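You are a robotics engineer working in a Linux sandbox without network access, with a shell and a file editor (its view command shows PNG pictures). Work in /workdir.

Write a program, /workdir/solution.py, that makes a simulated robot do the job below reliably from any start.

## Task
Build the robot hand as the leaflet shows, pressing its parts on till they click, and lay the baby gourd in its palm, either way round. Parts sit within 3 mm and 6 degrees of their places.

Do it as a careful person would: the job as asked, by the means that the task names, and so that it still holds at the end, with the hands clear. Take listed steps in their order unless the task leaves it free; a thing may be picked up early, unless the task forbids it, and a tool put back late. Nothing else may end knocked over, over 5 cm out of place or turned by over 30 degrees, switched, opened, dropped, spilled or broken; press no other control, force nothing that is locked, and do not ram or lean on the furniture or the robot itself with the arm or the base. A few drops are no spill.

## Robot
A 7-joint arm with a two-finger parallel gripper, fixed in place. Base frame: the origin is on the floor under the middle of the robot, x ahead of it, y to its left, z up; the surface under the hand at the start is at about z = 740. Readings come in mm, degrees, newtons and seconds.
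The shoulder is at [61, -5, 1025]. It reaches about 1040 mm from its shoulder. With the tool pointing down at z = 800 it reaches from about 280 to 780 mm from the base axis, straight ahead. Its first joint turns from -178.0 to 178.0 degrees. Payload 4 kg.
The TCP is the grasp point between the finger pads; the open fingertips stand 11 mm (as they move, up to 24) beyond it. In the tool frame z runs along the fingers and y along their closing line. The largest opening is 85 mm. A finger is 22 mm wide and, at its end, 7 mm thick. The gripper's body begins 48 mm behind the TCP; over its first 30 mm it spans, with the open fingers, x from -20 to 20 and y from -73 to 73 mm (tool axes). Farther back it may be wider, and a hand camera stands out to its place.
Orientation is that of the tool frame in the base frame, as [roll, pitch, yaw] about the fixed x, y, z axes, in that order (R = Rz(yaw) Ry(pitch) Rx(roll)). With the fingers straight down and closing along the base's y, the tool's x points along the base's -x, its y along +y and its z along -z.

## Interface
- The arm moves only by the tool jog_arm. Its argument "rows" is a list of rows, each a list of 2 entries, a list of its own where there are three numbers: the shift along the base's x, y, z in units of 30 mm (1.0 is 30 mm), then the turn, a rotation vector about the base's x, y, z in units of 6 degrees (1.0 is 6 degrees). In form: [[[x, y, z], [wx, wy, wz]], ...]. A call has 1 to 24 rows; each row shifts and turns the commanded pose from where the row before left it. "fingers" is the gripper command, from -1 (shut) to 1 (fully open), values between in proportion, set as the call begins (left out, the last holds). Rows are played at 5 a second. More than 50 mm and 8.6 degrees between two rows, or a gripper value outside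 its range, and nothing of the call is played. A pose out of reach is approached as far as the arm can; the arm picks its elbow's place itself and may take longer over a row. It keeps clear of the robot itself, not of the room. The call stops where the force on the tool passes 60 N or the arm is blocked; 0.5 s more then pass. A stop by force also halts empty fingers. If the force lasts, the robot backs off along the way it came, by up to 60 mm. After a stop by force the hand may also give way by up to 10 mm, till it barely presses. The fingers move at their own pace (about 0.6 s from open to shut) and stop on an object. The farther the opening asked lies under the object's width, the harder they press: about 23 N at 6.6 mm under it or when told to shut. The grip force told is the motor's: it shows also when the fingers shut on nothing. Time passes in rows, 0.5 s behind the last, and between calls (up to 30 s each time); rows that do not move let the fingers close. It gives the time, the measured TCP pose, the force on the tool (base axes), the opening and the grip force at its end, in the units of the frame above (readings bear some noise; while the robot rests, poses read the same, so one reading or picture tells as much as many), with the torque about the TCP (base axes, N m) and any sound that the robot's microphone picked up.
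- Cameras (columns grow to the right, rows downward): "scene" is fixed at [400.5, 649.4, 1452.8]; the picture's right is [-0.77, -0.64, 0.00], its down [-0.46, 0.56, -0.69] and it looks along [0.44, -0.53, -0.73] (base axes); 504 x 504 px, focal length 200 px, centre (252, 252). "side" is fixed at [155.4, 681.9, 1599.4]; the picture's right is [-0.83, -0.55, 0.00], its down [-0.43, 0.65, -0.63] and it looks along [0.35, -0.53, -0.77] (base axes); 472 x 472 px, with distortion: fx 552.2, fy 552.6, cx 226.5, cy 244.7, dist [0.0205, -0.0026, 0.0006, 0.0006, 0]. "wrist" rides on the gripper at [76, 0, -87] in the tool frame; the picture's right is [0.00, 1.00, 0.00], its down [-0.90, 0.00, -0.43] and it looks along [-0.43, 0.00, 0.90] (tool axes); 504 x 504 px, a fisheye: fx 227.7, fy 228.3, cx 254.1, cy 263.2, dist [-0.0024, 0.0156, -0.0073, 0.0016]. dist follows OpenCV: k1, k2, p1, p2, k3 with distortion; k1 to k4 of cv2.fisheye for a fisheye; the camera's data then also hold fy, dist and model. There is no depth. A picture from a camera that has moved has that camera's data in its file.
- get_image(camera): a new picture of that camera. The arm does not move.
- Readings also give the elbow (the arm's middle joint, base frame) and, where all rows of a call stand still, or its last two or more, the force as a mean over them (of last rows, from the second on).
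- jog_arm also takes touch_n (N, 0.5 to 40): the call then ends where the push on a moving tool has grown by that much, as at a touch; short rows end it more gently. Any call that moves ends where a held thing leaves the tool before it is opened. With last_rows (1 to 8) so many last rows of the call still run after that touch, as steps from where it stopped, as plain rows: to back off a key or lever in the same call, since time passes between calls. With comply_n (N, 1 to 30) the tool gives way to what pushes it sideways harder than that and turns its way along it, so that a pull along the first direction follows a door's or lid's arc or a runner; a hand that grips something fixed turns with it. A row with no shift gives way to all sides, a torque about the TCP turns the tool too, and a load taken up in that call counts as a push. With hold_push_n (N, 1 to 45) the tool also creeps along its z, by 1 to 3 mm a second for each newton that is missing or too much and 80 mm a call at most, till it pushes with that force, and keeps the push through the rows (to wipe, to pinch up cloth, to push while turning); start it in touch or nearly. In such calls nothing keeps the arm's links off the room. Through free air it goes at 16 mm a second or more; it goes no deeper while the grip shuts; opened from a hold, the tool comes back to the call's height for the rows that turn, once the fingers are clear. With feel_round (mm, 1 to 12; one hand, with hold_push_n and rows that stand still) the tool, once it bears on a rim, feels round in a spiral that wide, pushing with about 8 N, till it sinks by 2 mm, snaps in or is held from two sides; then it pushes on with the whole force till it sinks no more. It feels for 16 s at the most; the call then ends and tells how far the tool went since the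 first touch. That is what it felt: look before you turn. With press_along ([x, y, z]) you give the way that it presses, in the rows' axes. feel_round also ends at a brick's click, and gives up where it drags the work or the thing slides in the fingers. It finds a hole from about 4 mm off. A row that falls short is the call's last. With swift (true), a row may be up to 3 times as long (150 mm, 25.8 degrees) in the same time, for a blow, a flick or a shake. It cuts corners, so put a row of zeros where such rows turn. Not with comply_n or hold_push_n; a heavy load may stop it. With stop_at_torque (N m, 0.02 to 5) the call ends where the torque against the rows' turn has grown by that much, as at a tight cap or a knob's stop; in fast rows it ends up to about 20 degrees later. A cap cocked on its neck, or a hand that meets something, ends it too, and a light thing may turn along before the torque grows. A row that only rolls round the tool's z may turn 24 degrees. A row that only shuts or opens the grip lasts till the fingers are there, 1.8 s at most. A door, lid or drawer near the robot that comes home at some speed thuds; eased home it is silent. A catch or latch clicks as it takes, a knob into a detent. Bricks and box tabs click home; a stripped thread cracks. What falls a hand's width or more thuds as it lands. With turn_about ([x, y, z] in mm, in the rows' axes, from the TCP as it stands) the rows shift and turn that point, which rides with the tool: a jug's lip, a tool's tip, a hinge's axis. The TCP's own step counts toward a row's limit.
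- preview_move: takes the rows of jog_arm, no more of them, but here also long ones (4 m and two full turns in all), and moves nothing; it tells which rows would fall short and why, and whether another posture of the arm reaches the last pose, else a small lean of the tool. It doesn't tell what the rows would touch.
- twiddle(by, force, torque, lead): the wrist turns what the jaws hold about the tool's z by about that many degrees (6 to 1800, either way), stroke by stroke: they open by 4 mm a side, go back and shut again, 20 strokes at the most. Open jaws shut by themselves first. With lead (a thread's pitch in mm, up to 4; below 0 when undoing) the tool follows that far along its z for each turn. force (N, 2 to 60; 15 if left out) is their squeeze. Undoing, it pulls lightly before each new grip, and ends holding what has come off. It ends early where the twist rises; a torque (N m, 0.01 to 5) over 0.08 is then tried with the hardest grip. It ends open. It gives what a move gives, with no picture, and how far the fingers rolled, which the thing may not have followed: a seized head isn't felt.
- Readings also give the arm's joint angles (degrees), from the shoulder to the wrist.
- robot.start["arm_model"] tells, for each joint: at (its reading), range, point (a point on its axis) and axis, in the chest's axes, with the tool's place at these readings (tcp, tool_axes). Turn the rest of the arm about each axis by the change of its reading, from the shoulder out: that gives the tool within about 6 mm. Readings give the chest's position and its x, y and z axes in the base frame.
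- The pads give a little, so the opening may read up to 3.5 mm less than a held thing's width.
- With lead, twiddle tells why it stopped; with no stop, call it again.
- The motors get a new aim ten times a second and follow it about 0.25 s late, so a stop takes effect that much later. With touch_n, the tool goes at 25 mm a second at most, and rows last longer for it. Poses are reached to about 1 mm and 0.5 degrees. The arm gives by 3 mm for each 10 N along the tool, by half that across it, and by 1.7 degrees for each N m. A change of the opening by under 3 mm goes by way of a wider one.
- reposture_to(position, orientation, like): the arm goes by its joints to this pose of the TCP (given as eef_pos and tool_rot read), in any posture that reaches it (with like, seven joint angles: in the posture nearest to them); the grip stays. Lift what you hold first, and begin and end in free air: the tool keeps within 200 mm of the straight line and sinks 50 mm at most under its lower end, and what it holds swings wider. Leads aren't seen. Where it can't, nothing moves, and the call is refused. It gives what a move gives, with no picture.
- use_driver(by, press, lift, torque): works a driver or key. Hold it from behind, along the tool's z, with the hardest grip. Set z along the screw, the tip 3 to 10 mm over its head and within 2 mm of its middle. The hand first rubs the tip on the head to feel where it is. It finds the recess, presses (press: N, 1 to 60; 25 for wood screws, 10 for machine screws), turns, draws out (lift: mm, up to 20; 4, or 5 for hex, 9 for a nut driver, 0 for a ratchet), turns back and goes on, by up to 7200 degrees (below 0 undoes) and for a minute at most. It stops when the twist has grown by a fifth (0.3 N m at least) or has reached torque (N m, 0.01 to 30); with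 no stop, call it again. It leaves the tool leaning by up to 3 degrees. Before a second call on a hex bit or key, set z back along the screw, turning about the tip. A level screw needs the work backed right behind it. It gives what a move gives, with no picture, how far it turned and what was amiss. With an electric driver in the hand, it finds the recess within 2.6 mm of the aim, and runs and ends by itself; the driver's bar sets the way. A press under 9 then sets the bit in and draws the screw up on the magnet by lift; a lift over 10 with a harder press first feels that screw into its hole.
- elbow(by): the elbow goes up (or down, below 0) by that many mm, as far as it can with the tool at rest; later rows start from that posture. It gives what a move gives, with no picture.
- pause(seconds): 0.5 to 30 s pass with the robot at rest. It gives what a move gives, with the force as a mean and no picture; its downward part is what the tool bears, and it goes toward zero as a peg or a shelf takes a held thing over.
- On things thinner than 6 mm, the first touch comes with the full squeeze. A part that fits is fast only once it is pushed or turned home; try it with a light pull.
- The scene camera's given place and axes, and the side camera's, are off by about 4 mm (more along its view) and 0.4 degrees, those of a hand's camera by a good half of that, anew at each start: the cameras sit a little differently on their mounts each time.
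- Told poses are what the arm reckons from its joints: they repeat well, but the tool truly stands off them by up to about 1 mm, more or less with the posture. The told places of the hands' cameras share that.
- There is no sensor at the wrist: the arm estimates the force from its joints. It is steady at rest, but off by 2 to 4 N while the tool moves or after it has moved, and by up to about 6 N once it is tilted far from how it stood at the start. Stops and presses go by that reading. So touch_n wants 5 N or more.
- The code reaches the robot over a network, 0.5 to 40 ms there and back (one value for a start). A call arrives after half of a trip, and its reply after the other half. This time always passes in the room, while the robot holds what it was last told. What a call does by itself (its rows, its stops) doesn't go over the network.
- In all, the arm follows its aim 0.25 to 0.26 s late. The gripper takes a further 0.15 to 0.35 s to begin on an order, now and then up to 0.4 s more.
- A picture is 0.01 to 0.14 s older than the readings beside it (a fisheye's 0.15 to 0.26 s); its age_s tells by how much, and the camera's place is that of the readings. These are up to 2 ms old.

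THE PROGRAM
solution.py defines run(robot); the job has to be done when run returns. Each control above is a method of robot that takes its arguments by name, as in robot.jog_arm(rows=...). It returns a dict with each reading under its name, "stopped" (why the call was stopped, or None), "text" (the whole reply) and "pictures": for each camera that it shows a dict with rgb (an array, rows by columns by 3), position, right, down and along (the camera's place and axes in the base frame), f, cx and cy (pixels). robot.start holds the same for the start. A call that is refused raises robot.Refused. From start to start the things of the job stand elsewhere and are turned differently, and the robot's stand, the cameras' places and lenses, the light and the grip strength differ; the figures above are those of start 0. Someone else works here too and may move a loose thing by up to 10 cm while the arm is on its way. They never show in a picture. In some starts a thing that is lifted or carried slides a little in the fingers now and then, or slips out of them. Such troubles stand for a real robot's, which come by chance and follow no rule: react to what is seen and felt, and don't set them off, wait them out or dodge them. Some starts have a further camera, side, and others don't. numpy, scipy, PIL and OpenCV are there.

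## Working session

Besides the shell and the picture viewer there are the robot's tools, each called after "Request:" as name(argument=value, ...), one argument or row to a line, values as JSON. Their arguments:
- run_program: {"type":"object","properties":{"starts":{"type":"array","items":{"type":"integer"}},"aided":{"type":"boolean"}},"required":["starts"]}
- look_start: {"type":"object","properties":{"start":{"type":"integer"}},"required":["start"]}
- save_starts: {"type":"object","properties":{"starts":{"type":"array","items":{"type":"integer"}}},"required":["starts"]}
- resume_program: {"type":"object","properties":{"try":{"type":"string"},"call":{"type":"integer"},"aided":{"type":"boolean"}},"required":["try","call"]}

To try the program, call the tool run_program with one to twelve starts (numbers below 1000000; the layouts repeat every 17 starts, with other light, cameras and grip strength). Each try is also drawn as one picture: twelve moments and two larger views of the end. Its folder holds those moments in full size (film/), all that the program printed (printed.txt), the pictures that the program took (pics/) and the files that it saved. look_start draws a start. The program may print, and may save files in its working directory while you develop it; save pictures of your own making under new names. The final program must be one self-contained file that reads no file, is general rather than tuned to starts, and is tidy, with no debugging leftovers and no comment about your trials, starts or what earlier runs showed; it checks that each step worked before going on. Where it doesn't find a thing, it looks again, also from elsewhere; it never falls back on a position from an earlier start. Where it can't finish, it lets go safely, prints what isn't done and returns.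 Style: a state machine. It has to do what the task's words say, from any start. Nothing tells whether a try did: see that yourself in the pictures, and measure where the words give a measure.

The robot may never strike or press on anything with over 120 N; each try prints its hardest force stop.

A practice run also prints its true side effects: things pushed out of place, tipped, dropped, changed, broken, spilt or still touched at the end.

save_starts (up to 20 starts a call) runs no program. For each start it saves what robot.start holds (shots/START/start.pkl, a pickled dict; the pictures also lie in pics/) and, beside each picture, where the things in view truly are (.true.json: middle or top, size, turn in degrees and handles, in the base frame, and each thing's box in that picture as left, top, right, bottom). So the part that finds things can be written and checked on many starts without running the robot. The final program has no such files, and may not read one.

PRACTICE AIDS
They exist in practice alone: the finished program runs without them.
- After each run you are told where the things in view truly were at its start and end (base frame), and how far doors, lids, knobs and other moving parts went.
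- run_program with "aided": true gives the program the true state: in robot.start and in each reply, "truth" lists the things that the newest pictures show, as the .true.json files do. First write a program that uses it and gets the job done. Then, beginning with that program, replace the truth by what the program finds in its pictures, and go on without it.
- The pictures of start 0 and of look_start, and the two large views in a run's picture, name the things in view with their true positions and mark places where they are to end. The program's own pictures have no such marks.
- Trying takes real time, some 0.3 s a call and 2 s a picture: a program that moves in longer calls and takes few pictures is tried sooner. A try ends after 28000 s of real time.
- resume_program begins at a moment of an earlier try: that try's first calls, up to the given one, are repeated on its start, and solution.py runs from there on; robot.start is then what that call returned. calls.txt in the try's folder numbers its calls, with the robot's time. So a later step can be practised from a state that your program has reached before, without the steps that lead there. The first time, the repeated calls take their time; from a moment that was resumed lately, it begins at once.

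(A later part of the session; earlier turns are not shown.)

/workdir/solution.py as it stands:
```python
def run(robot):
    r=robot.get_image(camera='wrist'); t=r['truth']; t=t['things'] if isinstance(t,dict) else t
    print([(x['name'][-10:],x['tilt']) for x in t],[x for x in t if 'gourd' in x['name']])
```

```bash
'''),
('''def righting_holds(kind, rest):
    """The holds that keep the gripper off the table both with the part at this rest and with it upright."""''','''def turning_holds(kind, before, after):
    """The holds that keep the gripper off the table with the part lying on it in either way."""'''),
("if clears(rest, hold) and clears(np.eye(4), hold)]","if clears(before, hold) and clears(after, hold)]"),
('''    aims = (np.eye(4), onward_holds), (np.eye(4), ()), (as_it_lies, righting_holds(thing.kind, as_it_lies))
''','''    upright = thing.kind.rests[0]
    aims = [(upright, onward_holds), (upright, ())]
    if as_it_lies is not upright:
        rocking = turn(ROCKING_LEAN * unit(turn_between(upright, as_it_lies)))
        aims += [(rocking, ()), (as_it_lies, turning_holds(thing.kind, as_it_lies, rocking))]
'''),
("HOVER = 50.0\n","ROCKING_LEAN = 18.0     # let go at this lean, a part settles on its foot\nHOVER = 50.0\n"))
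sub('src/25_kit.py',('''clicks=True, sides=()):''','''clicks=True, rests=(np.eye(4),)):'''),
('''        self.reversible, self.clicks = reversible, clicks
        self.rests = [np.eye(4), *sides]''','''        self.reversible, self.clicks, self.rests = reversible, clicks, rests'''),
('''    """A sort of part. It is mounted in a grip of no cost, from its entry height above its seat."""''','''    """A sort of part. It is mounted in a grip of no cost, from its entry height above its seat.

    Its rests are the ways in which it can lie on the table, the right way up first.
    """'''),
("    sides = [turn(0, 90, 0),","    rests = [np.eye(4), turn(0, 90, 0),"),("sides=sides","rests=rests"),
("entry=70, clicks=False,","entry=70, clicks=False, rests=[turn(0, 2, 0)],"))
open('src/75_plan.py','a').write('''

def plan_putting_back(room, thing, grasp, held):
    """A way to set down a thing that is in the fingers: upright if that can be, else as it hangs in them."""
    hold = Hold(grasp.hold.grip, inverse(held), 0)
    for rest in (thing.kind.rests[0], FINGERS_DOWN @ held):
        _, berth = best_berth(room, thing, hold, berths(room, thing, shift(-rest[:3, 3]) @ rest, ()))
        if berth is not None:
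            return Plan(grasp._replace(hold=hold), berth, False)
    return None


''')
E
cat > src/80_job.py <<'E'
# ---------------------------------------------------------------------------
# The job, as a state machine: each state is a method that returns the next one
# ---------------------------------------------------------------------------

TRAVEL_Z = TABLE_Z + 65.0
PRESS_OFFSETS = [(0, 0), (0, 2.5), (0, -2.5), (2.5, 0), (-2.5, 0)]


class Hopeless(Exception):
    """The job can't be finished."""


class Builder:
    def __init__(self, robot):
        self.arm, self.room = Arm(robot), Room()
        self.tries = Counter()          # how often each activity has been tried for each step
        self.sample_view = None         # shows what the open gripper hides
        self.views = []                 # the views from which the last thing was measured
        self.part = None                # the thing being fetched
        self.plan = None
        self.held = None                # the part's pose in the tool frame
        self.failed_grasps = []
        self.making_room = False        # the part is fetched only because it is in the way
        self.may_have_fallen = False    # a part went missing, and the stand hasn't been searched since

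    def run(self):
        state = self.overview
        while state:
            try:
                state = state()
            except (Setback, self.arm.robot.Refused) as trouble:
                print(f"Setback: {trouble}")
                state = self.recover
            except Hopeless as reason:
                print(f"Stopped: {reason}. Not done: {', '.join(step.kind.name for step in self.steps)}.")
                state = self.give_up

    # -- helpers --------------------------------------------------------------

    @property
    def steps(self):
        """What is still to be mounted, next first."""
        return [step for step in STEPS if not any(thing.step is step for thing in self.room.mounted)]

    @property
    def wanted(self):
        return self.steps[0].kind

    @property
    def seat(self):
        return self.room.stand.pose @ self.steps[0].seat

    @property
    def target(self):
        """Where the held part is to be let go; a seat goes along with the stand."""
        return self.room.stand.pose @ self.plan.target if self.plan.final else self.plan.target

    @property
    def has_popped(self):
        """Whether, by the sounds, a mounted part has come out of its catch."""
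        sounds = self.arm.sounds
        return sounds.count("snap") - sounds.count("pop") < sum(thing.kind.clicks for thing in self.room.mounted)

    def count(self, activity, limit):
        """Counts a try at an activity, and tells how many went before it."""
        key = activity, len(self.steps)
        self.tries[key] += 1
        if self.tries[key] > limit:
            raise Hopeless(f"{activity} took too many tries")
        return self.tries[key] - 1

    def surplus(self, kind):
        return sum(thing.kind is kind for thing in self.room.loose) - sum(step.kind is kind for step in self.steps)

    def may_be_wanted(self, thing):
        """Whether a thing may have been mistaken for its kind, of which there are too many."""
        return self.surplus(thing.kind) > 0 and not (thing.inspected and thing.upright)

    def is_clear(self, pose, opening):
        points = gripper_points(round(opening))
        if self.held is not None:
            points = np.vstack([points, apply(self.held, self.part.kind.shape.skin)])
        points = apply(pose, points)
        return points[:, 2].min() > TRAVEL_Z and self.room.clearance(points) > 20

    def travel(self, goal, opening=FULL_OPENING):
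        """Goes to a pose through free air and comes to rest; empty fingers take the opening on the way."""
        arm, empty = self.arm, self.held is None
        widest = max(arm.opening, opening * empty)
        path = route(arm.pose, arm.spin, goal, lambda pose: self.is_clear(pose, widest))
        if not arm.follow(path, rest=2, opening=opening if empty else None):
            raise Setback(arm.reading["stopped"])
        if np.greater(gap(arm.pose, goal), (6, 4)).any():
            raise Setback("the arm fell short of its goal")

    def look_from(self, pose):
        raised = (drawn_in(shift(rise * UP) @ pose) for rise in range(0, 400, 20))
        return self.look_from_first(raised)

    def look_from_first(self, poses):
        for pose in poses:
            if self.is_clear(pose, FULL_OPENING):
                self.travel(pose)
                return self.arm.look()
        raise Setback("there is no room to look from")

    def look_at(self, target, offset, radius):
        """A wrist view of all within a radius of the target, from as near to target + offset as can be."""
        eye, camera, options = target + offset, self.arm.mount[:3, 3], []
        rim = target + np.insert(radius * ring(8), 2, 0, axis=1)
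        for twist, lean, rise in itertools.product(range(-150, 151, 30), (0, 20, 40), (0, 30, 70, 140, 240)):
            pose = from_polar(bearing(eye - SHOULDER), 0, 0, twist, 0, -lean)
            pose = drawn_in(shift(eye + rise * UP - apply(pose, camera)) @ pose)
            hidden = 1 - self.sample_view.shows(apply(self.sample_view.tool @ inverse(pose), rim)).mean()
            miss = np.linalg.norm(apply(pose, camera) - eye)
            cost = strain(pose) + 12 * hidden + miss / 20 + lean / 30 + abs(twist - self.arm.spin) / 60
            if cost < np.inf:
                options.append((cost, pose))
        return self.look_from_first(pose for _, pose in sorted(options, key=lambda option: option[0]))

    def look_round(self, target, radius, phase=0.0, count=3):
        """Views of a target from all round it."""
        angles = bearing(target - SHOULDER) + phase + (np.arange(count) + 0.5) * 360 / count
        offsets = np.array([apply(yawed(angle), (75 + radius / 2, 0, 145 + radius / 2)) for angle in angles])
        nearest = np.linalg.norm(target + offsets - (self.arm.pose @ self.arm.mount)[:3, 3], axis=1).argmin()
        return [self.look_at(target, offset, radius) for offset in np.roll(offsets, -nearest, 0)]

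    def check_grip(self):
        if self.arm.opening < 6:
            raise Setback(f"the {self.part.kind.name} slipped out")

    def carry(self, height):
        """Brings the part so high over its target and looks how it now sits in the fingers."""
        arm = self.arm
        self.travel(drawn_in(shift(height * UP) @ self.target @ inverse(self.held)))
        self.check_grip()
        view = arm.look()
        self.held = inverse(arm.pose) @ fit_held(view, self.part.kind.shape, arm.pose @ self.held)
        self.part.pose = arm.pose @ self.held
        return view

    def let_go(self, opening, rise=HOVER):
        arm = self.arm
        arm.ease_off()
        arm.set_fingers(opening)
        self.held = None
        arm.follow([drawn_in(backed_off(arm.pose, distance)) for distance in (0.6 * rise, rise)], speed=70, rest=2)

    # -- states: finding things -----------------------------------------------

    def overview(self):
        """Finds the table and the large things on it from high up."""
        attempt = self.count("finding the stand and the leaflet", 4)
        self.arm.rise_to_ready()
        azimuths = np.linspace(-60, 60, 4 + attempt) * (1 if self.arm.pose[1, 3] < 0 else -1)
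        self.views = [self.look_from(from_polar(azimuth, 470 + 30 * attempt, HIGH_Z, 0, 0, -15))
                      for azimuth in azimuths]
        self.sample_view = self.sample_view or self.views[-1]
        map_table(self.views, self.room)
        return self.calibrate if self.room.stand and self.room.leaflet else self.overview

    def calibrate(self):
        """Measures the stand's pose, and with it how the wrist camera sits on its mount."""
        room, offset = self.room, self.room.stand.centre - SHOULDER
        views = [self.look_from(from_polar(bearing(offset), np.hypot(*offset[:2]), z, twist) @ shift(-55, 0, 0))
                 for twist, z in ((135, 930), (45, 860), (-45, 930), (-135, 860))]
        mount, pose = calibrate(views, room.stand.pose, room.mounted)
        if edge_share(views, STAND.shape, pose, room.mounted) < 0.42:
            return self.overview
        self.arm.mount = mount
        for view in self.views:
            view.remount(mount)
        map_table(self.views, room)
        room.place_stand(pose)
        return self.survey if self.held is None else self.present

    def survey(self):
        """Looks over the whole table, from other places each time, and lists the loose parts anew."""
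        attempt = self.count(f"looking for the {self.wanted.name}", 3)
        views = []
        for radius, lean in ((330, 0), (500, 0), (660, 10)):
            pitch = np.degrees(220 / (radius + 76))
            poses = [from_polar(azimuth, radius - 25 * attempt, 900 + 25 * attempt, 0, 0, -lean * (1 + attempt))
                     for azimuth in np.arange(-115 + 0.4 * pitch * attempt, 115, pitch)]
            poses = [pose for pose in poses if self.room.table.outside((pose @ self.arm.mount)[:3, 3]) < 50]
            if self.arm.pose[1, 3] > 0:
                poses.reverse()
            views += [self.look_from(pose) for pose in poses]
        self.room.planks = [find_plank(views, plank.corners) for plank in self.room.planks]
        self.room.loose = []
        update_room(views, Grid(SHOULDER + (300, 0, 0), 950, 4.0), self.room)
        self.may_have_fallen = attempt > 0
        return self.choose

    def choose(self):
        """Picks the part for the next step of the leaflet."""
        self.making_room = False
        if self.has_popped or not self.steps:
            return self.review
        if self.may_have_fallen and self.surplus(self.wanted) < 0:
            return self.search_stand
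        loose = self.room.loose
        candidates = [thing for thing in loose if thing.kind is self.wanted] or list(filter(self.may_be_wanted, loose))
        if not candidates:
            return self.survey
        self.part = min(candidates, key=lambda thing: (thing.merits[thing.kind] - thing.merits.get(self.wanted, 0),
                                                       not thing.upright,
                                                       np.linalg.norm(thing.centre - self.seat[:3, 3])))
        return self.inspect

    def inspect(self):
        """Looks closely at the chosen part and at what lies round it."""
        attempt = self.count(f"inspecting the {self.wanted.name}", 24)
        room, place = self.room, self.part.centre
        self.views = self.look_round(place, self.part.kind.shape.radius, 40 * attempt)
        room.loose = [thing for thing in room.loose if thing is not self.part]
        found = update_room(self.views, Grid(place, 190, 4.0), room)
        self.part = min(found, key=lambda thing: np.linalg.norm(thing.centre - place), default=None)
        if (self.part is None or np.linalg.norm(self.part.centre - place) > 30
                or min(presence(view, self.part, room) for view in self.views) < -0.1):
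            self.may_have_fallen |= room.is_by_stand(place)
            return self.choose
        self.part.inspected = True
        is_needed = self.part.kind is self.wanted or self.making_room or self.may_be_wanted(self.part)
        return self.make_plan if is_needed else self.choose

    def search_stand(self):
        """Looks for the wanted part on the stand and close by it."""
        attempt = self.count(f"searching the stand for the {self.wanted.name}", 8)
        room, self.may_have_fallen = self.room, False
        self.views = self.look_round(room.stand.centre, 80, 25 * attempt, 6)
        self.part = find_fallen(self.views, self.wanted, room)
        if self.part:
            self.views += self.look_round(self.part.centre, self.wanted.shape.radius, 40 * attempt)
            self.part = find_fallen(self.views, self.wanted, room)
        if self.part is None:
            update_room(self.views, Grid(room.stand.centre, 260, 4.0), room)
            return self.choose
        room.loose.append(self.part)
        return self.make_plan

    # -- states: moving a part ------------------------------------------------

    def make_plan(self):
        """Plans to mount the part if it can be taken for that as it lies, else to fetch it into the open."""
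        room, part, self.plan = self.room, self.part, None
        options = mountings(room, part.kind, self.seat) if part.kind is self.wanted else []
        if part.upright and (part.certain or self.count(f"making sure of the {part.kind.name}", 24)):
            self.plan = plan_mounting(room, part, options, self.failed_grasps)
        self.plan = self.plan or plan_fetching(room, part, [hold for _, hold, _ in options], self.failed_grasps)
        return self.pick if self.plan else self.make_room

    def make_room(self):
        """Turns to a neighbour of a part that the fingers can't get at."""
        attempt = self.count(f"getting at the {self.wanted.name}", 5)
        others = sorted((thing for thing in self.room.loose if thing is not self.part),
                        key=lambda thing: np.linalg.norm(thing.centre - self.part.centre) - thing.kind.shape.radius)
        near = [thing for thing in others if np.linalg.norm(thing.centre - self.part.centre) < 130]
        self.failed_grasps = []
        if near:
            self.part, self.making_room = near[attempt % len(near)], True
        return self.inspect

    def pick(self):
        """Takes the part, after a last look that it is still there."""
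        arm, room, part, grasp = self.arm, self.room, self.part, self.plan.grasp
        self.travel(drawn_in(backed_off(grasp.tool, HOVER)), grasp.opening)
        pose = confirm_pose(arm.look(), self.views, part, room)
        if pose is None:
            return self.inspect
        tool, part.pose = pose @ inverse(part.pose) @ grasp.tool, pose
        if not arm.follow([drawn_in(backed_off(tool, 35)), tool], speed=25, rest=1, touch_n=9):
            self.failed_grasps.append(grasp.tool)
            raise Setback(f"the fingers met something on their way to the {part.kind.name}")
        arm.settle(tool)
        arm.set_fingers(0)
        if abs(arm.opening - grasp.hold.grip.width) > (5 if self.plan.final else 10):
            self.failed_grasps.append(grasp.tool)
            self.let_go(grasp.opening)
            return self.inspect
        miss = inverse(arm.pose) @ tool
        self.held = (shift(miss[:3, 3] * (1, 0, 1)) @ turn(turn_between(np.eye(4), miss) * (0, 1, 0))
                     @ inverse(grasp.hold.tool))
        room.loose.remove(part)
        arm.follow([drawn_in(shift(max(35, part.kind.entry) * UP) @ arm.pose)], speed=80)
        self.check_grip()
        return self.present if self.plan.final else self.set_down

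    def put_back(self):
        """Chooses where to set down the held part, so as to take it anew."""
        self.count(f"getting a good grip on the {self.part.kind.name}", 6)
        plan = plan_putting_back(self.room, self.part, self.plan.grasp, self.held)
        if plan is None:
            raise Hopeless(f"there is no room to put down the {self.part.kind.name}")
        self.plan = plan
        return self.set_down

    def set_down(self):
        """Lowers the held part onto the table, to be taken anew from there."""
        arm, part = self.arm, self.part
        self.carry(30)
        drop = part.pose[2, 3] - self.room.lowered(part.kind.shape, part.pose)[2, 3]
        arm.follow([shift(-drop * UP) @ arm.pose], speed=15, touch_n=8)
        part.pose, self.making_room = arm.pose @ self.held, False
        self.room.loose.append(part)
        self.let_go(release_opening(self.plan.grasp.hold))
        return self.inspect

    def present(self):
        """Carries the part over its seat, and looks at the grip and whether the stand is where it was."""
        room, kind = self.room, self.part.kind
        view = self.carry(kind.entry + 18)
        if not is_in_place([view], room.stand, [*room.mounted, self.part], 0.35):
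            if self.count("checking the stand's place", 20) < 2:
                return self.overview
        slip = self.plan.grasp.hold.tool @ self.held
        has_slid = np.greater(gap(slip, np.eye(4)), (12, 15) if kind is GOURD else (6, 5)).any()
        is_turned = kind is FINGER[1] and is_back_to_front(view, kind.shape, self.part.pose)
        if has_slid or is_turned:
            if self.count("checking the grip", 20) < 2:
                return self.put_back
            self.held = inverse(self.plan.grasp.hold.tool)
        return self.lay if kind is GOURD else self.press

    def press(self):
        """Presses the part on till it clicks; the pad has no catch and only has to go down all the way."""
        arm, kind = self.arm, self.part.kind
        attempt = self.count(f"pressing on the {kind.name}", 3 * len(PRESS_OFFSETS)) % len(PRESS_OFFSETS)
        tool = self.target @ shift(PRESS_OFFSETS[attempt], 0) @ inverse(self.held)
        above, known_sounds = shift(kind.entry * UP) @ tool, len(arm.sounds)
        if arm.follow([above], speed=25, rest=1, touch_n=9):
            arm.settle(above)
        self.check_grip()
        arm.jog([STILL] * 3, hold_push_n=14, feel_round=1.5, press_along=[0, 0, -1])
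        is_down = abs(arm.pose[2, 3] - tool[2, 3]) < 4
        if arm.sounds[known_sounds:][-1:] == ["snap"] or (is_down and not kind.clicks):
            self.let_go(self.plan.grasp.hold.grip.width + 12, 60)
            return self.verify
        arm.ease_off()
        arm.follow([shift((above[2, 3] + 18 - arm.pose[2, 3]) * UP) @ arm.pose], speed=40)
        self.check_grip()
        return self.put_back if attempt == len(PRESS_OFFSETS) - 1 else self.present

    def lay(self):
        """Lowers the gourd between the fingertips and the thumb, into the pad's hollow."""
        arm, tool = self.arm, self.target @ inverse(self.held)
        swerve = -GOURD_SWERVE * self.room.stand.pose[:3, 1]
        arm.settle(shift(swerve + GOURD.entry * UP) @ tool)
        arm.follow([shift(swerve + 15 * UP) @ tool, shift(-3 * UP) @ tool], speed=15, touch_n=6)
        self.check_grip()
        if arm.pose[2, 3] > tool[2, 3] + 10:
            arm.follow([shift(swerve + GOURD.entry * UP) @ tool], speed=40)
            return self.put_back
        self.let_go(arm.opening + 7, 80)
        return self.verify

    def verify(self):
        """Looks whether the part is on its seat; where one view leaves a doubt, from all round."""
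        room, thing = self.room, Thing(self.part.kind, self.target, step=self.steps[0])
        if (is_in_place([self.arm.look()], thing, room.mounted)
                or is_in_place(self.look_round(thing.centre, thing.kind.shape.radius), thing, room.mounted)):
            room.mounted.append(thing)
            self.failed_grasps = []
        else:
            self.may_have_fallen = True
        return self.choose

    # -- states: trouble, and the end -----------------------------------------

    def recover(self):
        """Gets clear, and goes on with the part if it is still held, else looks where it went."""
        self.count("recovering from setbacks", 15)
        arm, pose = self.arm, self.arm.pose
        arm.follow([drawn_in(backed_off(pose, 40))], speed=60, rest=3)
        if arm.is_twisted:
            arm.rise_to_ready()
        if self.held is None:
            return self.choose if self.room.loose or self.room.mounted else self.overview
        if arm.opening > 6:
            return self.put_back
        self.part.pose, self.held = self.room.lowered(self.part.kind.shape, pose @ self.held), None
        return self.search_stand if self.room.is_by_stand(self.part.centre) else self.inspect

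    def review(self):
        """Looks at the top of each pile, and at what is under it if that top isn't in its place."""
        attempt = self.count("checking the hand", 5)
        room = self.room
        views = self.look_round(room.stand.centre + 70 * UP, 70, 35 * attempt, 4)
        sound_piles = set()
        for thing in room.mounted[::-1]:
            others = [other for other in room.mounted if other is not thing]
            if thing.step.pile in sound_piles or is_in_place(views, thing, others, 0.35):
                sound_piles.add(thing.step.pile)
            else:
                room.mounted, self.may_have_fallen = others, True
        return self.firm_up if self.has_popped else self.choose if self.steps else self.finish

    def firm_up(self):
        """Presses on each pile in turn, with shut fingers, till what has popped clicks home again."""
        arm, room = self.arm, self.room
        tops = {thing.step.pile: thing for thing in room.mounted if thing.kind is not GOURD}
        for top in list(tops.values())[::-1]:
            tool = pushing_pose(top)
            if self.has_popped and room_for_fingers(room, tool, 0, top) > 3:
                self.travel(shift(12 * UP) @ tool, 0)
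                arm.follow([shift(-12 * UP) @ tool], speed=8, touch_n=10)
                arm.follow([shift(30 * UP) @ tool], speed=60)
        if self.has_popped:
            print("A pop was heard, but no part clicked when pressed again.")
            arm.sounds = ["snap" for thing in room.mounted if thing.kind.clicks]
        return self.choose

    def finish(self):
        print("The hand is built and holds the gourd.")

    def give_up(self):
        """Sets down what is held, if it can, and takes the gripper clear."""
        arm = self.arm
        with contextlib.suppress(Setback, arm.robot.Refused):
            if self.held is not None and (plan := plan_putting_back(self.room, self.part, self.plan.grasp, self.held)):
                self.plan = plan
                self.set_down()
        if self.held is not None:
            arm.follow([shift((TABLE_Z - arm.pose[2, 3]) * UP) @ arm.pose], speed=25, touch_n=8)
            self.let_go(arm.opening + 8)
        arm.follow([drawn_in(shift(60 * UP) @ arm.pose)], speed=70)


def run(robot):
    Builder(robot).run()
E
python3 - <<'E'
exec(open('/workdir/dev/sub.py').read())
between('src/50_edges.py','def is_in_place','def fit_held','''def is_in_place(views, thing, blockers, least_share=0.45):
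    """Whether the views show a thing at its believed pose, to within the job's tolerance."""
    shape = thing.kind.shape
    pose = fit_edges(views, shape, thing.pose, shape.fuzz * np.array([2.5, 2, 1.3, 1]), FLAT_STEPS, blockers)
    return edge_share(views, shape, pose, blockers) > least_share and np.less(gap(pose, thing.pose), (2.8, 5)).all()


''')
sub('src/55_room.py',('''    def ground(self, points):''','''    def is_by_stand(self, place):
        return Outline(self.stand.corners[:, :2]).outside(place) < 40

    def ground(self, points):'''))
sub('src/60_recognise.py',("def calibrate(views, pose):","def calibrate(views, pose, blockers=()):"),("EdgeMatch(view, STAND.shape, pose, reach)","EdgeMatch(view, STAND.shape, pose, reach, blockers)"),
('''def update_room(''','''def confirm_pose(view, earlier_views, thing, room):
    """A thing's pose refined with one more view, or None if that view shows it to have moved."""
    shape, blockers = thing.kind.shape, [other for other in room.things if other is not thing]
    alone = fit_edges([view], shape, thing.pose, (3, 2, 1.5, 1), FLAT_STEPS, blockers)
    if (presence(view, thing, room) < 0.3 or np.greater(gap(alone, thing.pose), (3.5, 6)).any()
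            or edge_share([view], shape, alone, blockers) < 0.5 * edge_share(earlier_views, shape, thing.pose, blockers)):
        return None
    return fit_edges([*earlier_views, view], shape, thing.pose, (1.5, 1, 0.8), FLAT_STEPS, blockers)


def update_room('''))
sub('src/75_plan.py',('''def plan_mounting(room, thing, options):''','''def is_among(tool, tools):
    return any(np.less(gap(tool, other), (12, 25)).all() for other in tools)


def plan_mounting(room, thing, options, avoid=()):'''),
("if tool_cost(tool) < 4 and (grasp","if tool_cost(tool) < 4 and not is_among(tool, avoid) and (grasp"),
("Plan(grasp, target, True)","Plan(grasp, inverse(room.stand.pose) @ target, True)"),
('''    options = [option for option in grasps_of(room, thing)
               if not any(gap(option[2], tool)[0] < 20 and gap(option[2], tool)[1] < 25 for tool in avoid)]''','''    options = [option for option in grasps_of(thing) if not is_among(option[2], avoid)]'''),
("def grasps_of(room, thing):","def grasps_of(thing):"),
('''Hold = namedtuple("Hold", "grip tool cost")          # tool: the tool's pose in the part's frame
Grasp = namedtuple("Grasp", "hold tool opening cost")  # tool: where the fingers shut, in the base frame
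Plan = namedtuple("Plan", "grasp target final")      # target: the part's pose when it is let go
''','''# A hold's tool pose is in the part's frame, a grasp's in the base frame. A plan's target is the
# part's pose when it is let go: in the stand's frame if the plan is final, else in the base frame.
Hold = namedtuple("Hold", "grip tool cost")
Grasp = namedtuple("Grasp", "hold tool opening cost")
Plan = namedtuple("Plan", "grasp target final")
'''))
open('/workdir/src/75_plan.py','a').write('''def pushing_pose(thing):
    """The tool pose at which the shut fingertips touch the top of an upright thing."""
    top = shift(thing.kind.shape.top + tip_reach(0) * UP)
    return min((thing.pose @ top @ yawed(yaw) @ FINGERS_DOWN for yaw in (0, 180)), key=tool_cost)


''')
sub('src/50_edges.py',('''    top = shape.corners[shape.corners[:, 2] == shape.corners[:, 2].max()].mean(0)
''',''),("shift(top) @ yawed(180) @ shift(-top)","shift(shape.top) @ yawed(180) @ shift(-shape.top)"))
sub('src/20_shape.py',('''        self.radius =''','''        self.top = self.corners[self.corners[:, 2] == self.corners[:, 2].max()].mean(0)
        self.radius ='''))
sub('dev/tail.py',("target=b.plan.target if b.plan else None","target=b.target if b.plan else None"),("put_back search_stand review'","put_back search_stand review make_room firm_up give_up'"),
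("""'target',s.plan.target[:3,3],'tilt',round(angle_between((s.plan.target@""","""'target',s.target[:3,3],'tilt',round(angle_between((s.target@"""),
("        if n=='make_plan'","        if n=='search_stand': _log('   ->',p and (p.kind.name,apply(inverse(s.room.stand.pose),p.centre),round(tilt_of(p.pose))),np.array(sorted([100*v for v,_ in find_fallen.fits])[::-1][:12]).round())\n        if n in('present',) and s.held is not None: _log('   -> slip',np.array(gap(s.plan.grasp.hold.tool@s.held,np.eye(4))))\n        if n=='make_plan'"))
E
cat > dev/t16.py <<'E'
exec(open('/workdir/dev/rec.py').read())
o=[]; bad=[]
for run in sys.argv[1:]:
    vs=[]
    for r in recs(run,'inspect pick finish'):
        if r['state']=='pick':
            t=r['part']; room=r['room']; room.loose=[x for x in room.loose if np.linalg.norm(x.centre-t.centre)>1]; v=r['view']; sh=t.kind.shape; bl=room.things
            al=fit_edges([v],sh,t.pose,(3,2,1.5,1),FLAT_STEPS,bl); o.append((presence(v,t,room),*gap(al,t.pose),edge_share([v],sh,al,bl)/edge_share(vs[-3:],sh,t.pose,bl)))
            if confirm_pose(v,vs[-3:],t,room) is None: print(run,r['n'],sn(t.kind),np.array(o[-1]))
        vs=vs[-3:]+[r['view']]
    if r['state']=='finish':
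        m=r['room'].mounted; print([round(edge_share(vs[-3:],t.kind.shape,fit_edges(vs[-3:],t.kind.shape,t.pose,(2,1.6,1,.8),FLAT_STEPS),[x for x in m if x is not t]),2).item() for t in m[-5:]])
print(np.percentile(o,[0,2,50,98,100],axis=0))
E
python3 dev/t16.py 012_start0 012_start5 013_start{1,2,3,10,11,14,15,16}
```

```text
[0.57, 0.7, 0.66, 0.7, 0.76]
[0.59, 0.71, 0.68, 0.74, 0.72]
013_start1 48 pp [-0.26  1.34  2.5   0.06]
[0.58, 0.72, 0.74, 0.71, 0.72]
[0.59, 0.66, 0.7, 0.72, 0.75]
[0.54, 0.69, 0.66, 0.68, 0.76]
[0.53, 0.66, 0.56, 0.6, 0.71]
[0.66, 0.67, 0.6, 0.6, 0.77]
[[-0.26  0.02  0.    0.06]
 [ 0.82  0.09  0.01  0.87]
 [ 0.97  0.44  0.31  1.12]
 [ 1.    1.22  1.96  1.54]
 [ 1.    1.57  3.49  1.71]]
```

```bash
cd /workdir && ls && wc -l src/*.py dev/*.py && cat dev/mk.sh && cat dev/tail.py
```

```text
dev
log.txt
pics
rec.pkl
runs
shots
solution.py
src
start0
v
   102 src/10_geometry.py
   156 src/20_shape.py
   178 src/25_kit.py
    54 src/30_gripper.py
   104 src/40_view.py
   126 src/50_edges.py
   111 src/55_room.py
   280 src/60_recognise.py
    91 src/65_fallen.py
    88 src/70_reach.py
    98 src/72_arm.py
   210 src/75_plan.py
   430 src/80_job.py
    62 dev/ba0.py
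    81 dev/base.py
    21 dev/collect.py
    35 dev/dims.py
    29 dev/exp1.py
    24 dev/exphead.py
    31 dev/lib.py
    17 dev/rec.py
    12 dev/rooms.py
     8 dev/sub.py
    14 dev/t1.py
    14 dev/t10.py
    23 dev/t11.py
    10 dev/t12.py
    21 dev/t13.py
    22 dev/t14.py
     9 dev/t15.py
    13 dev/t16.py
    13 dev/t17.py
    36 dev/t2.py
    28 dev/t3.py
    20 dev/t4.py
    10 dev/t5.py
    11 dev/t6.py
    42 dev/t7.py
    11 dev/t8.py
    10 dev/t9.py
    43 dev/tail.py
    13 dev/vw.py
  2711 total
cd /workdir; cat src/*.py dev/tail.py > solution.py; python3 -c "
import importlib.util as u,time; t=time.time(); s=u.spec_from_file_location('s','solution.py'); m=u.module_from_spec(s); s.loader.exec_module(m); print('ok',round(time.time()-t,1))"; rm -rf __pycache__; date


# ---- development logging (not part of the final program)
import pickle as _pk, time as _tm, traceback as _tb
_LOG=open('log.txt','w'); _REC=open('rec.pkl','wb'); _B=[None]; _N=[0]; _ST=['']; _T0=_tm.time(); _NC=[0]
np.set_printoptions(precision=1,suppress=True,linewidth=200)
def _log(*a): print(*a,file=_LOG,flush=True)
def _sn(k): return ''.join(w[0] for w in k.name.split()[:2])
def _th(t): return None if t is None else (t.kind.name,t.pose.copy(),{k.name:v for k,v in t.merits.items()})
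class _Robot:
    def __init__(s,r): s.r=r; s.start=r.start; s.Refused=r.Refused
    def __getattr__(s,n):
        def call(**kw):
            l=getattr(s.r,n)(**kw); b=_B[0]; _NC[0]+=1
            if n=='get_image':
                p=dict(l['pictures'][kw['camera']]); p['rgb']=cv2.imencode('.png',p['rgb'],[cv2.IMWRITE_PNG_COMPRESSION,1])[1]; R=b.room
                _pk.dump(dict(n=_N[0],state=_ST[0],picture=p,tool=b.arm.pose,opening=b.arm.opening,mount=b.arm.mount,truth=l.get('truth'),part=_th(b.part),held=b.held,target=b.target if b.plan else None,
                   stand=_th(R.stand),leaflet=_th(R.leaflet),loose=[_th(t) for t in R.loose],mounted=[_th(t) for t in R.mounted],table=R.table and R.table.corners,planks=[q.corners for q in R.planks]),_REC); _REC.flush()
                _log(f'      #{_NC[0]} pic',_N[0]); _N[0]+=1
            elif 'eef_pos' in l:
                ex=[x[:90] for x in l['text'].split('\n') if x.split(':')[0] not in ('time','eef_pos','tool_rot','ft_force','wrist_torque','grip_width','grip_force','joint angles','elbow','chest position','chest axes',"joints allow a turn about the tool's z of",'mean force')]
                _log(f'      #{_NC[0]}',len(kw.get('rows',[])),{k:(round(v,2) if isinstance(v,float) else v) for k,v in kw.items() if k in('fingers','touch_n','hold_push_n')} or '',l['time'],l['eef_pos'],l['tool_rot'],'F',l['ft_force'],'w',l['grip_width'],'J',[round(j) for j in l['joint angles']],*ex)
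            return l
        return call
def _wrap(n):
    f=getattr(Builder,n)
    def g(s):
        _B[0]=s; _ST[0]=n; _log(f'{n} [{len(s.steps)} left] t={s.arm.reading["time"]} real={_tm.time()-_T0:.0f} cpu={_tm.process_time():.0f}')
        r=f(s); p=s.part
        if n=='survey': _log('   ->',len(s.room.loose),[(_sn(t.kind),*t.centre[:2].round().astype(int).tolist(),round(tilt_of(t.pose))) for t in s.room.loose])
        if n=='inspect' and p: _log('   ->',p.kind.name,p.centre,'yaw',round(bearing(p.pose[:3,0]),1),'tilt',round(tilt_of(p.pose),1),[(_sn(k),int(m),round(gap(q,p.pose)[1])) for m,k,q in getattr(p,'fits',[])[::-1][:5]],'loose',len(s.room.loose))
        if n=='search_stand': _log('   ->',p and (p.kind.name,apply(inverse(s.room.stand.pose),p.centre),round(tilt_of(p.pose))),np.array(sorted([100*v for v,_ in find_fallen.fits])[::-1][:12]).round())
        if n in('present',) and s.held is not None: _log('   -> slip',np.array(gap(s.plan.grasp.hold.tool@s.held,np.eye(4))))
        if n=='make_plan' and s.plan: g_=s.plan.grasp; _log('   ->','FINAL' if s.plan.final else 'FETCH','axis',np.array(g_.hold.grip.axis),'holdcost',g_.hold.cost,'tilt',round(angle_between(g_.tool[:3,2],-UP)),'skew',round(gap(g_.tool,p.pose@g_.hold.tool)[1]),'open',g_.opening,'cost',round(g_.cost,1),'target',s.target[:3,3],'tilt',round(angle_between((s.target@g_.hold.tool)[:3,2],-UP)))
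        return r
    setattr(Builder,n,g)
for _n in 'overview calibrate survey choose inspect make_plan pick set_down present press lay verify recover finish put_back search_stand review make_room firm_up give_up'.split():
    if hasattr(Builder,_n): _wrap(_n)
def run(robot):
    b=Builder(_Robot(robot))
    try: b.run()
    except Exception: _log(_tb.format_exc()); print(_tb.format_exc()[-700:])
    print('left',len(b.steps),'real',round(_tm.time()-_T0),'cpu',round(_tm.process_time()))
```

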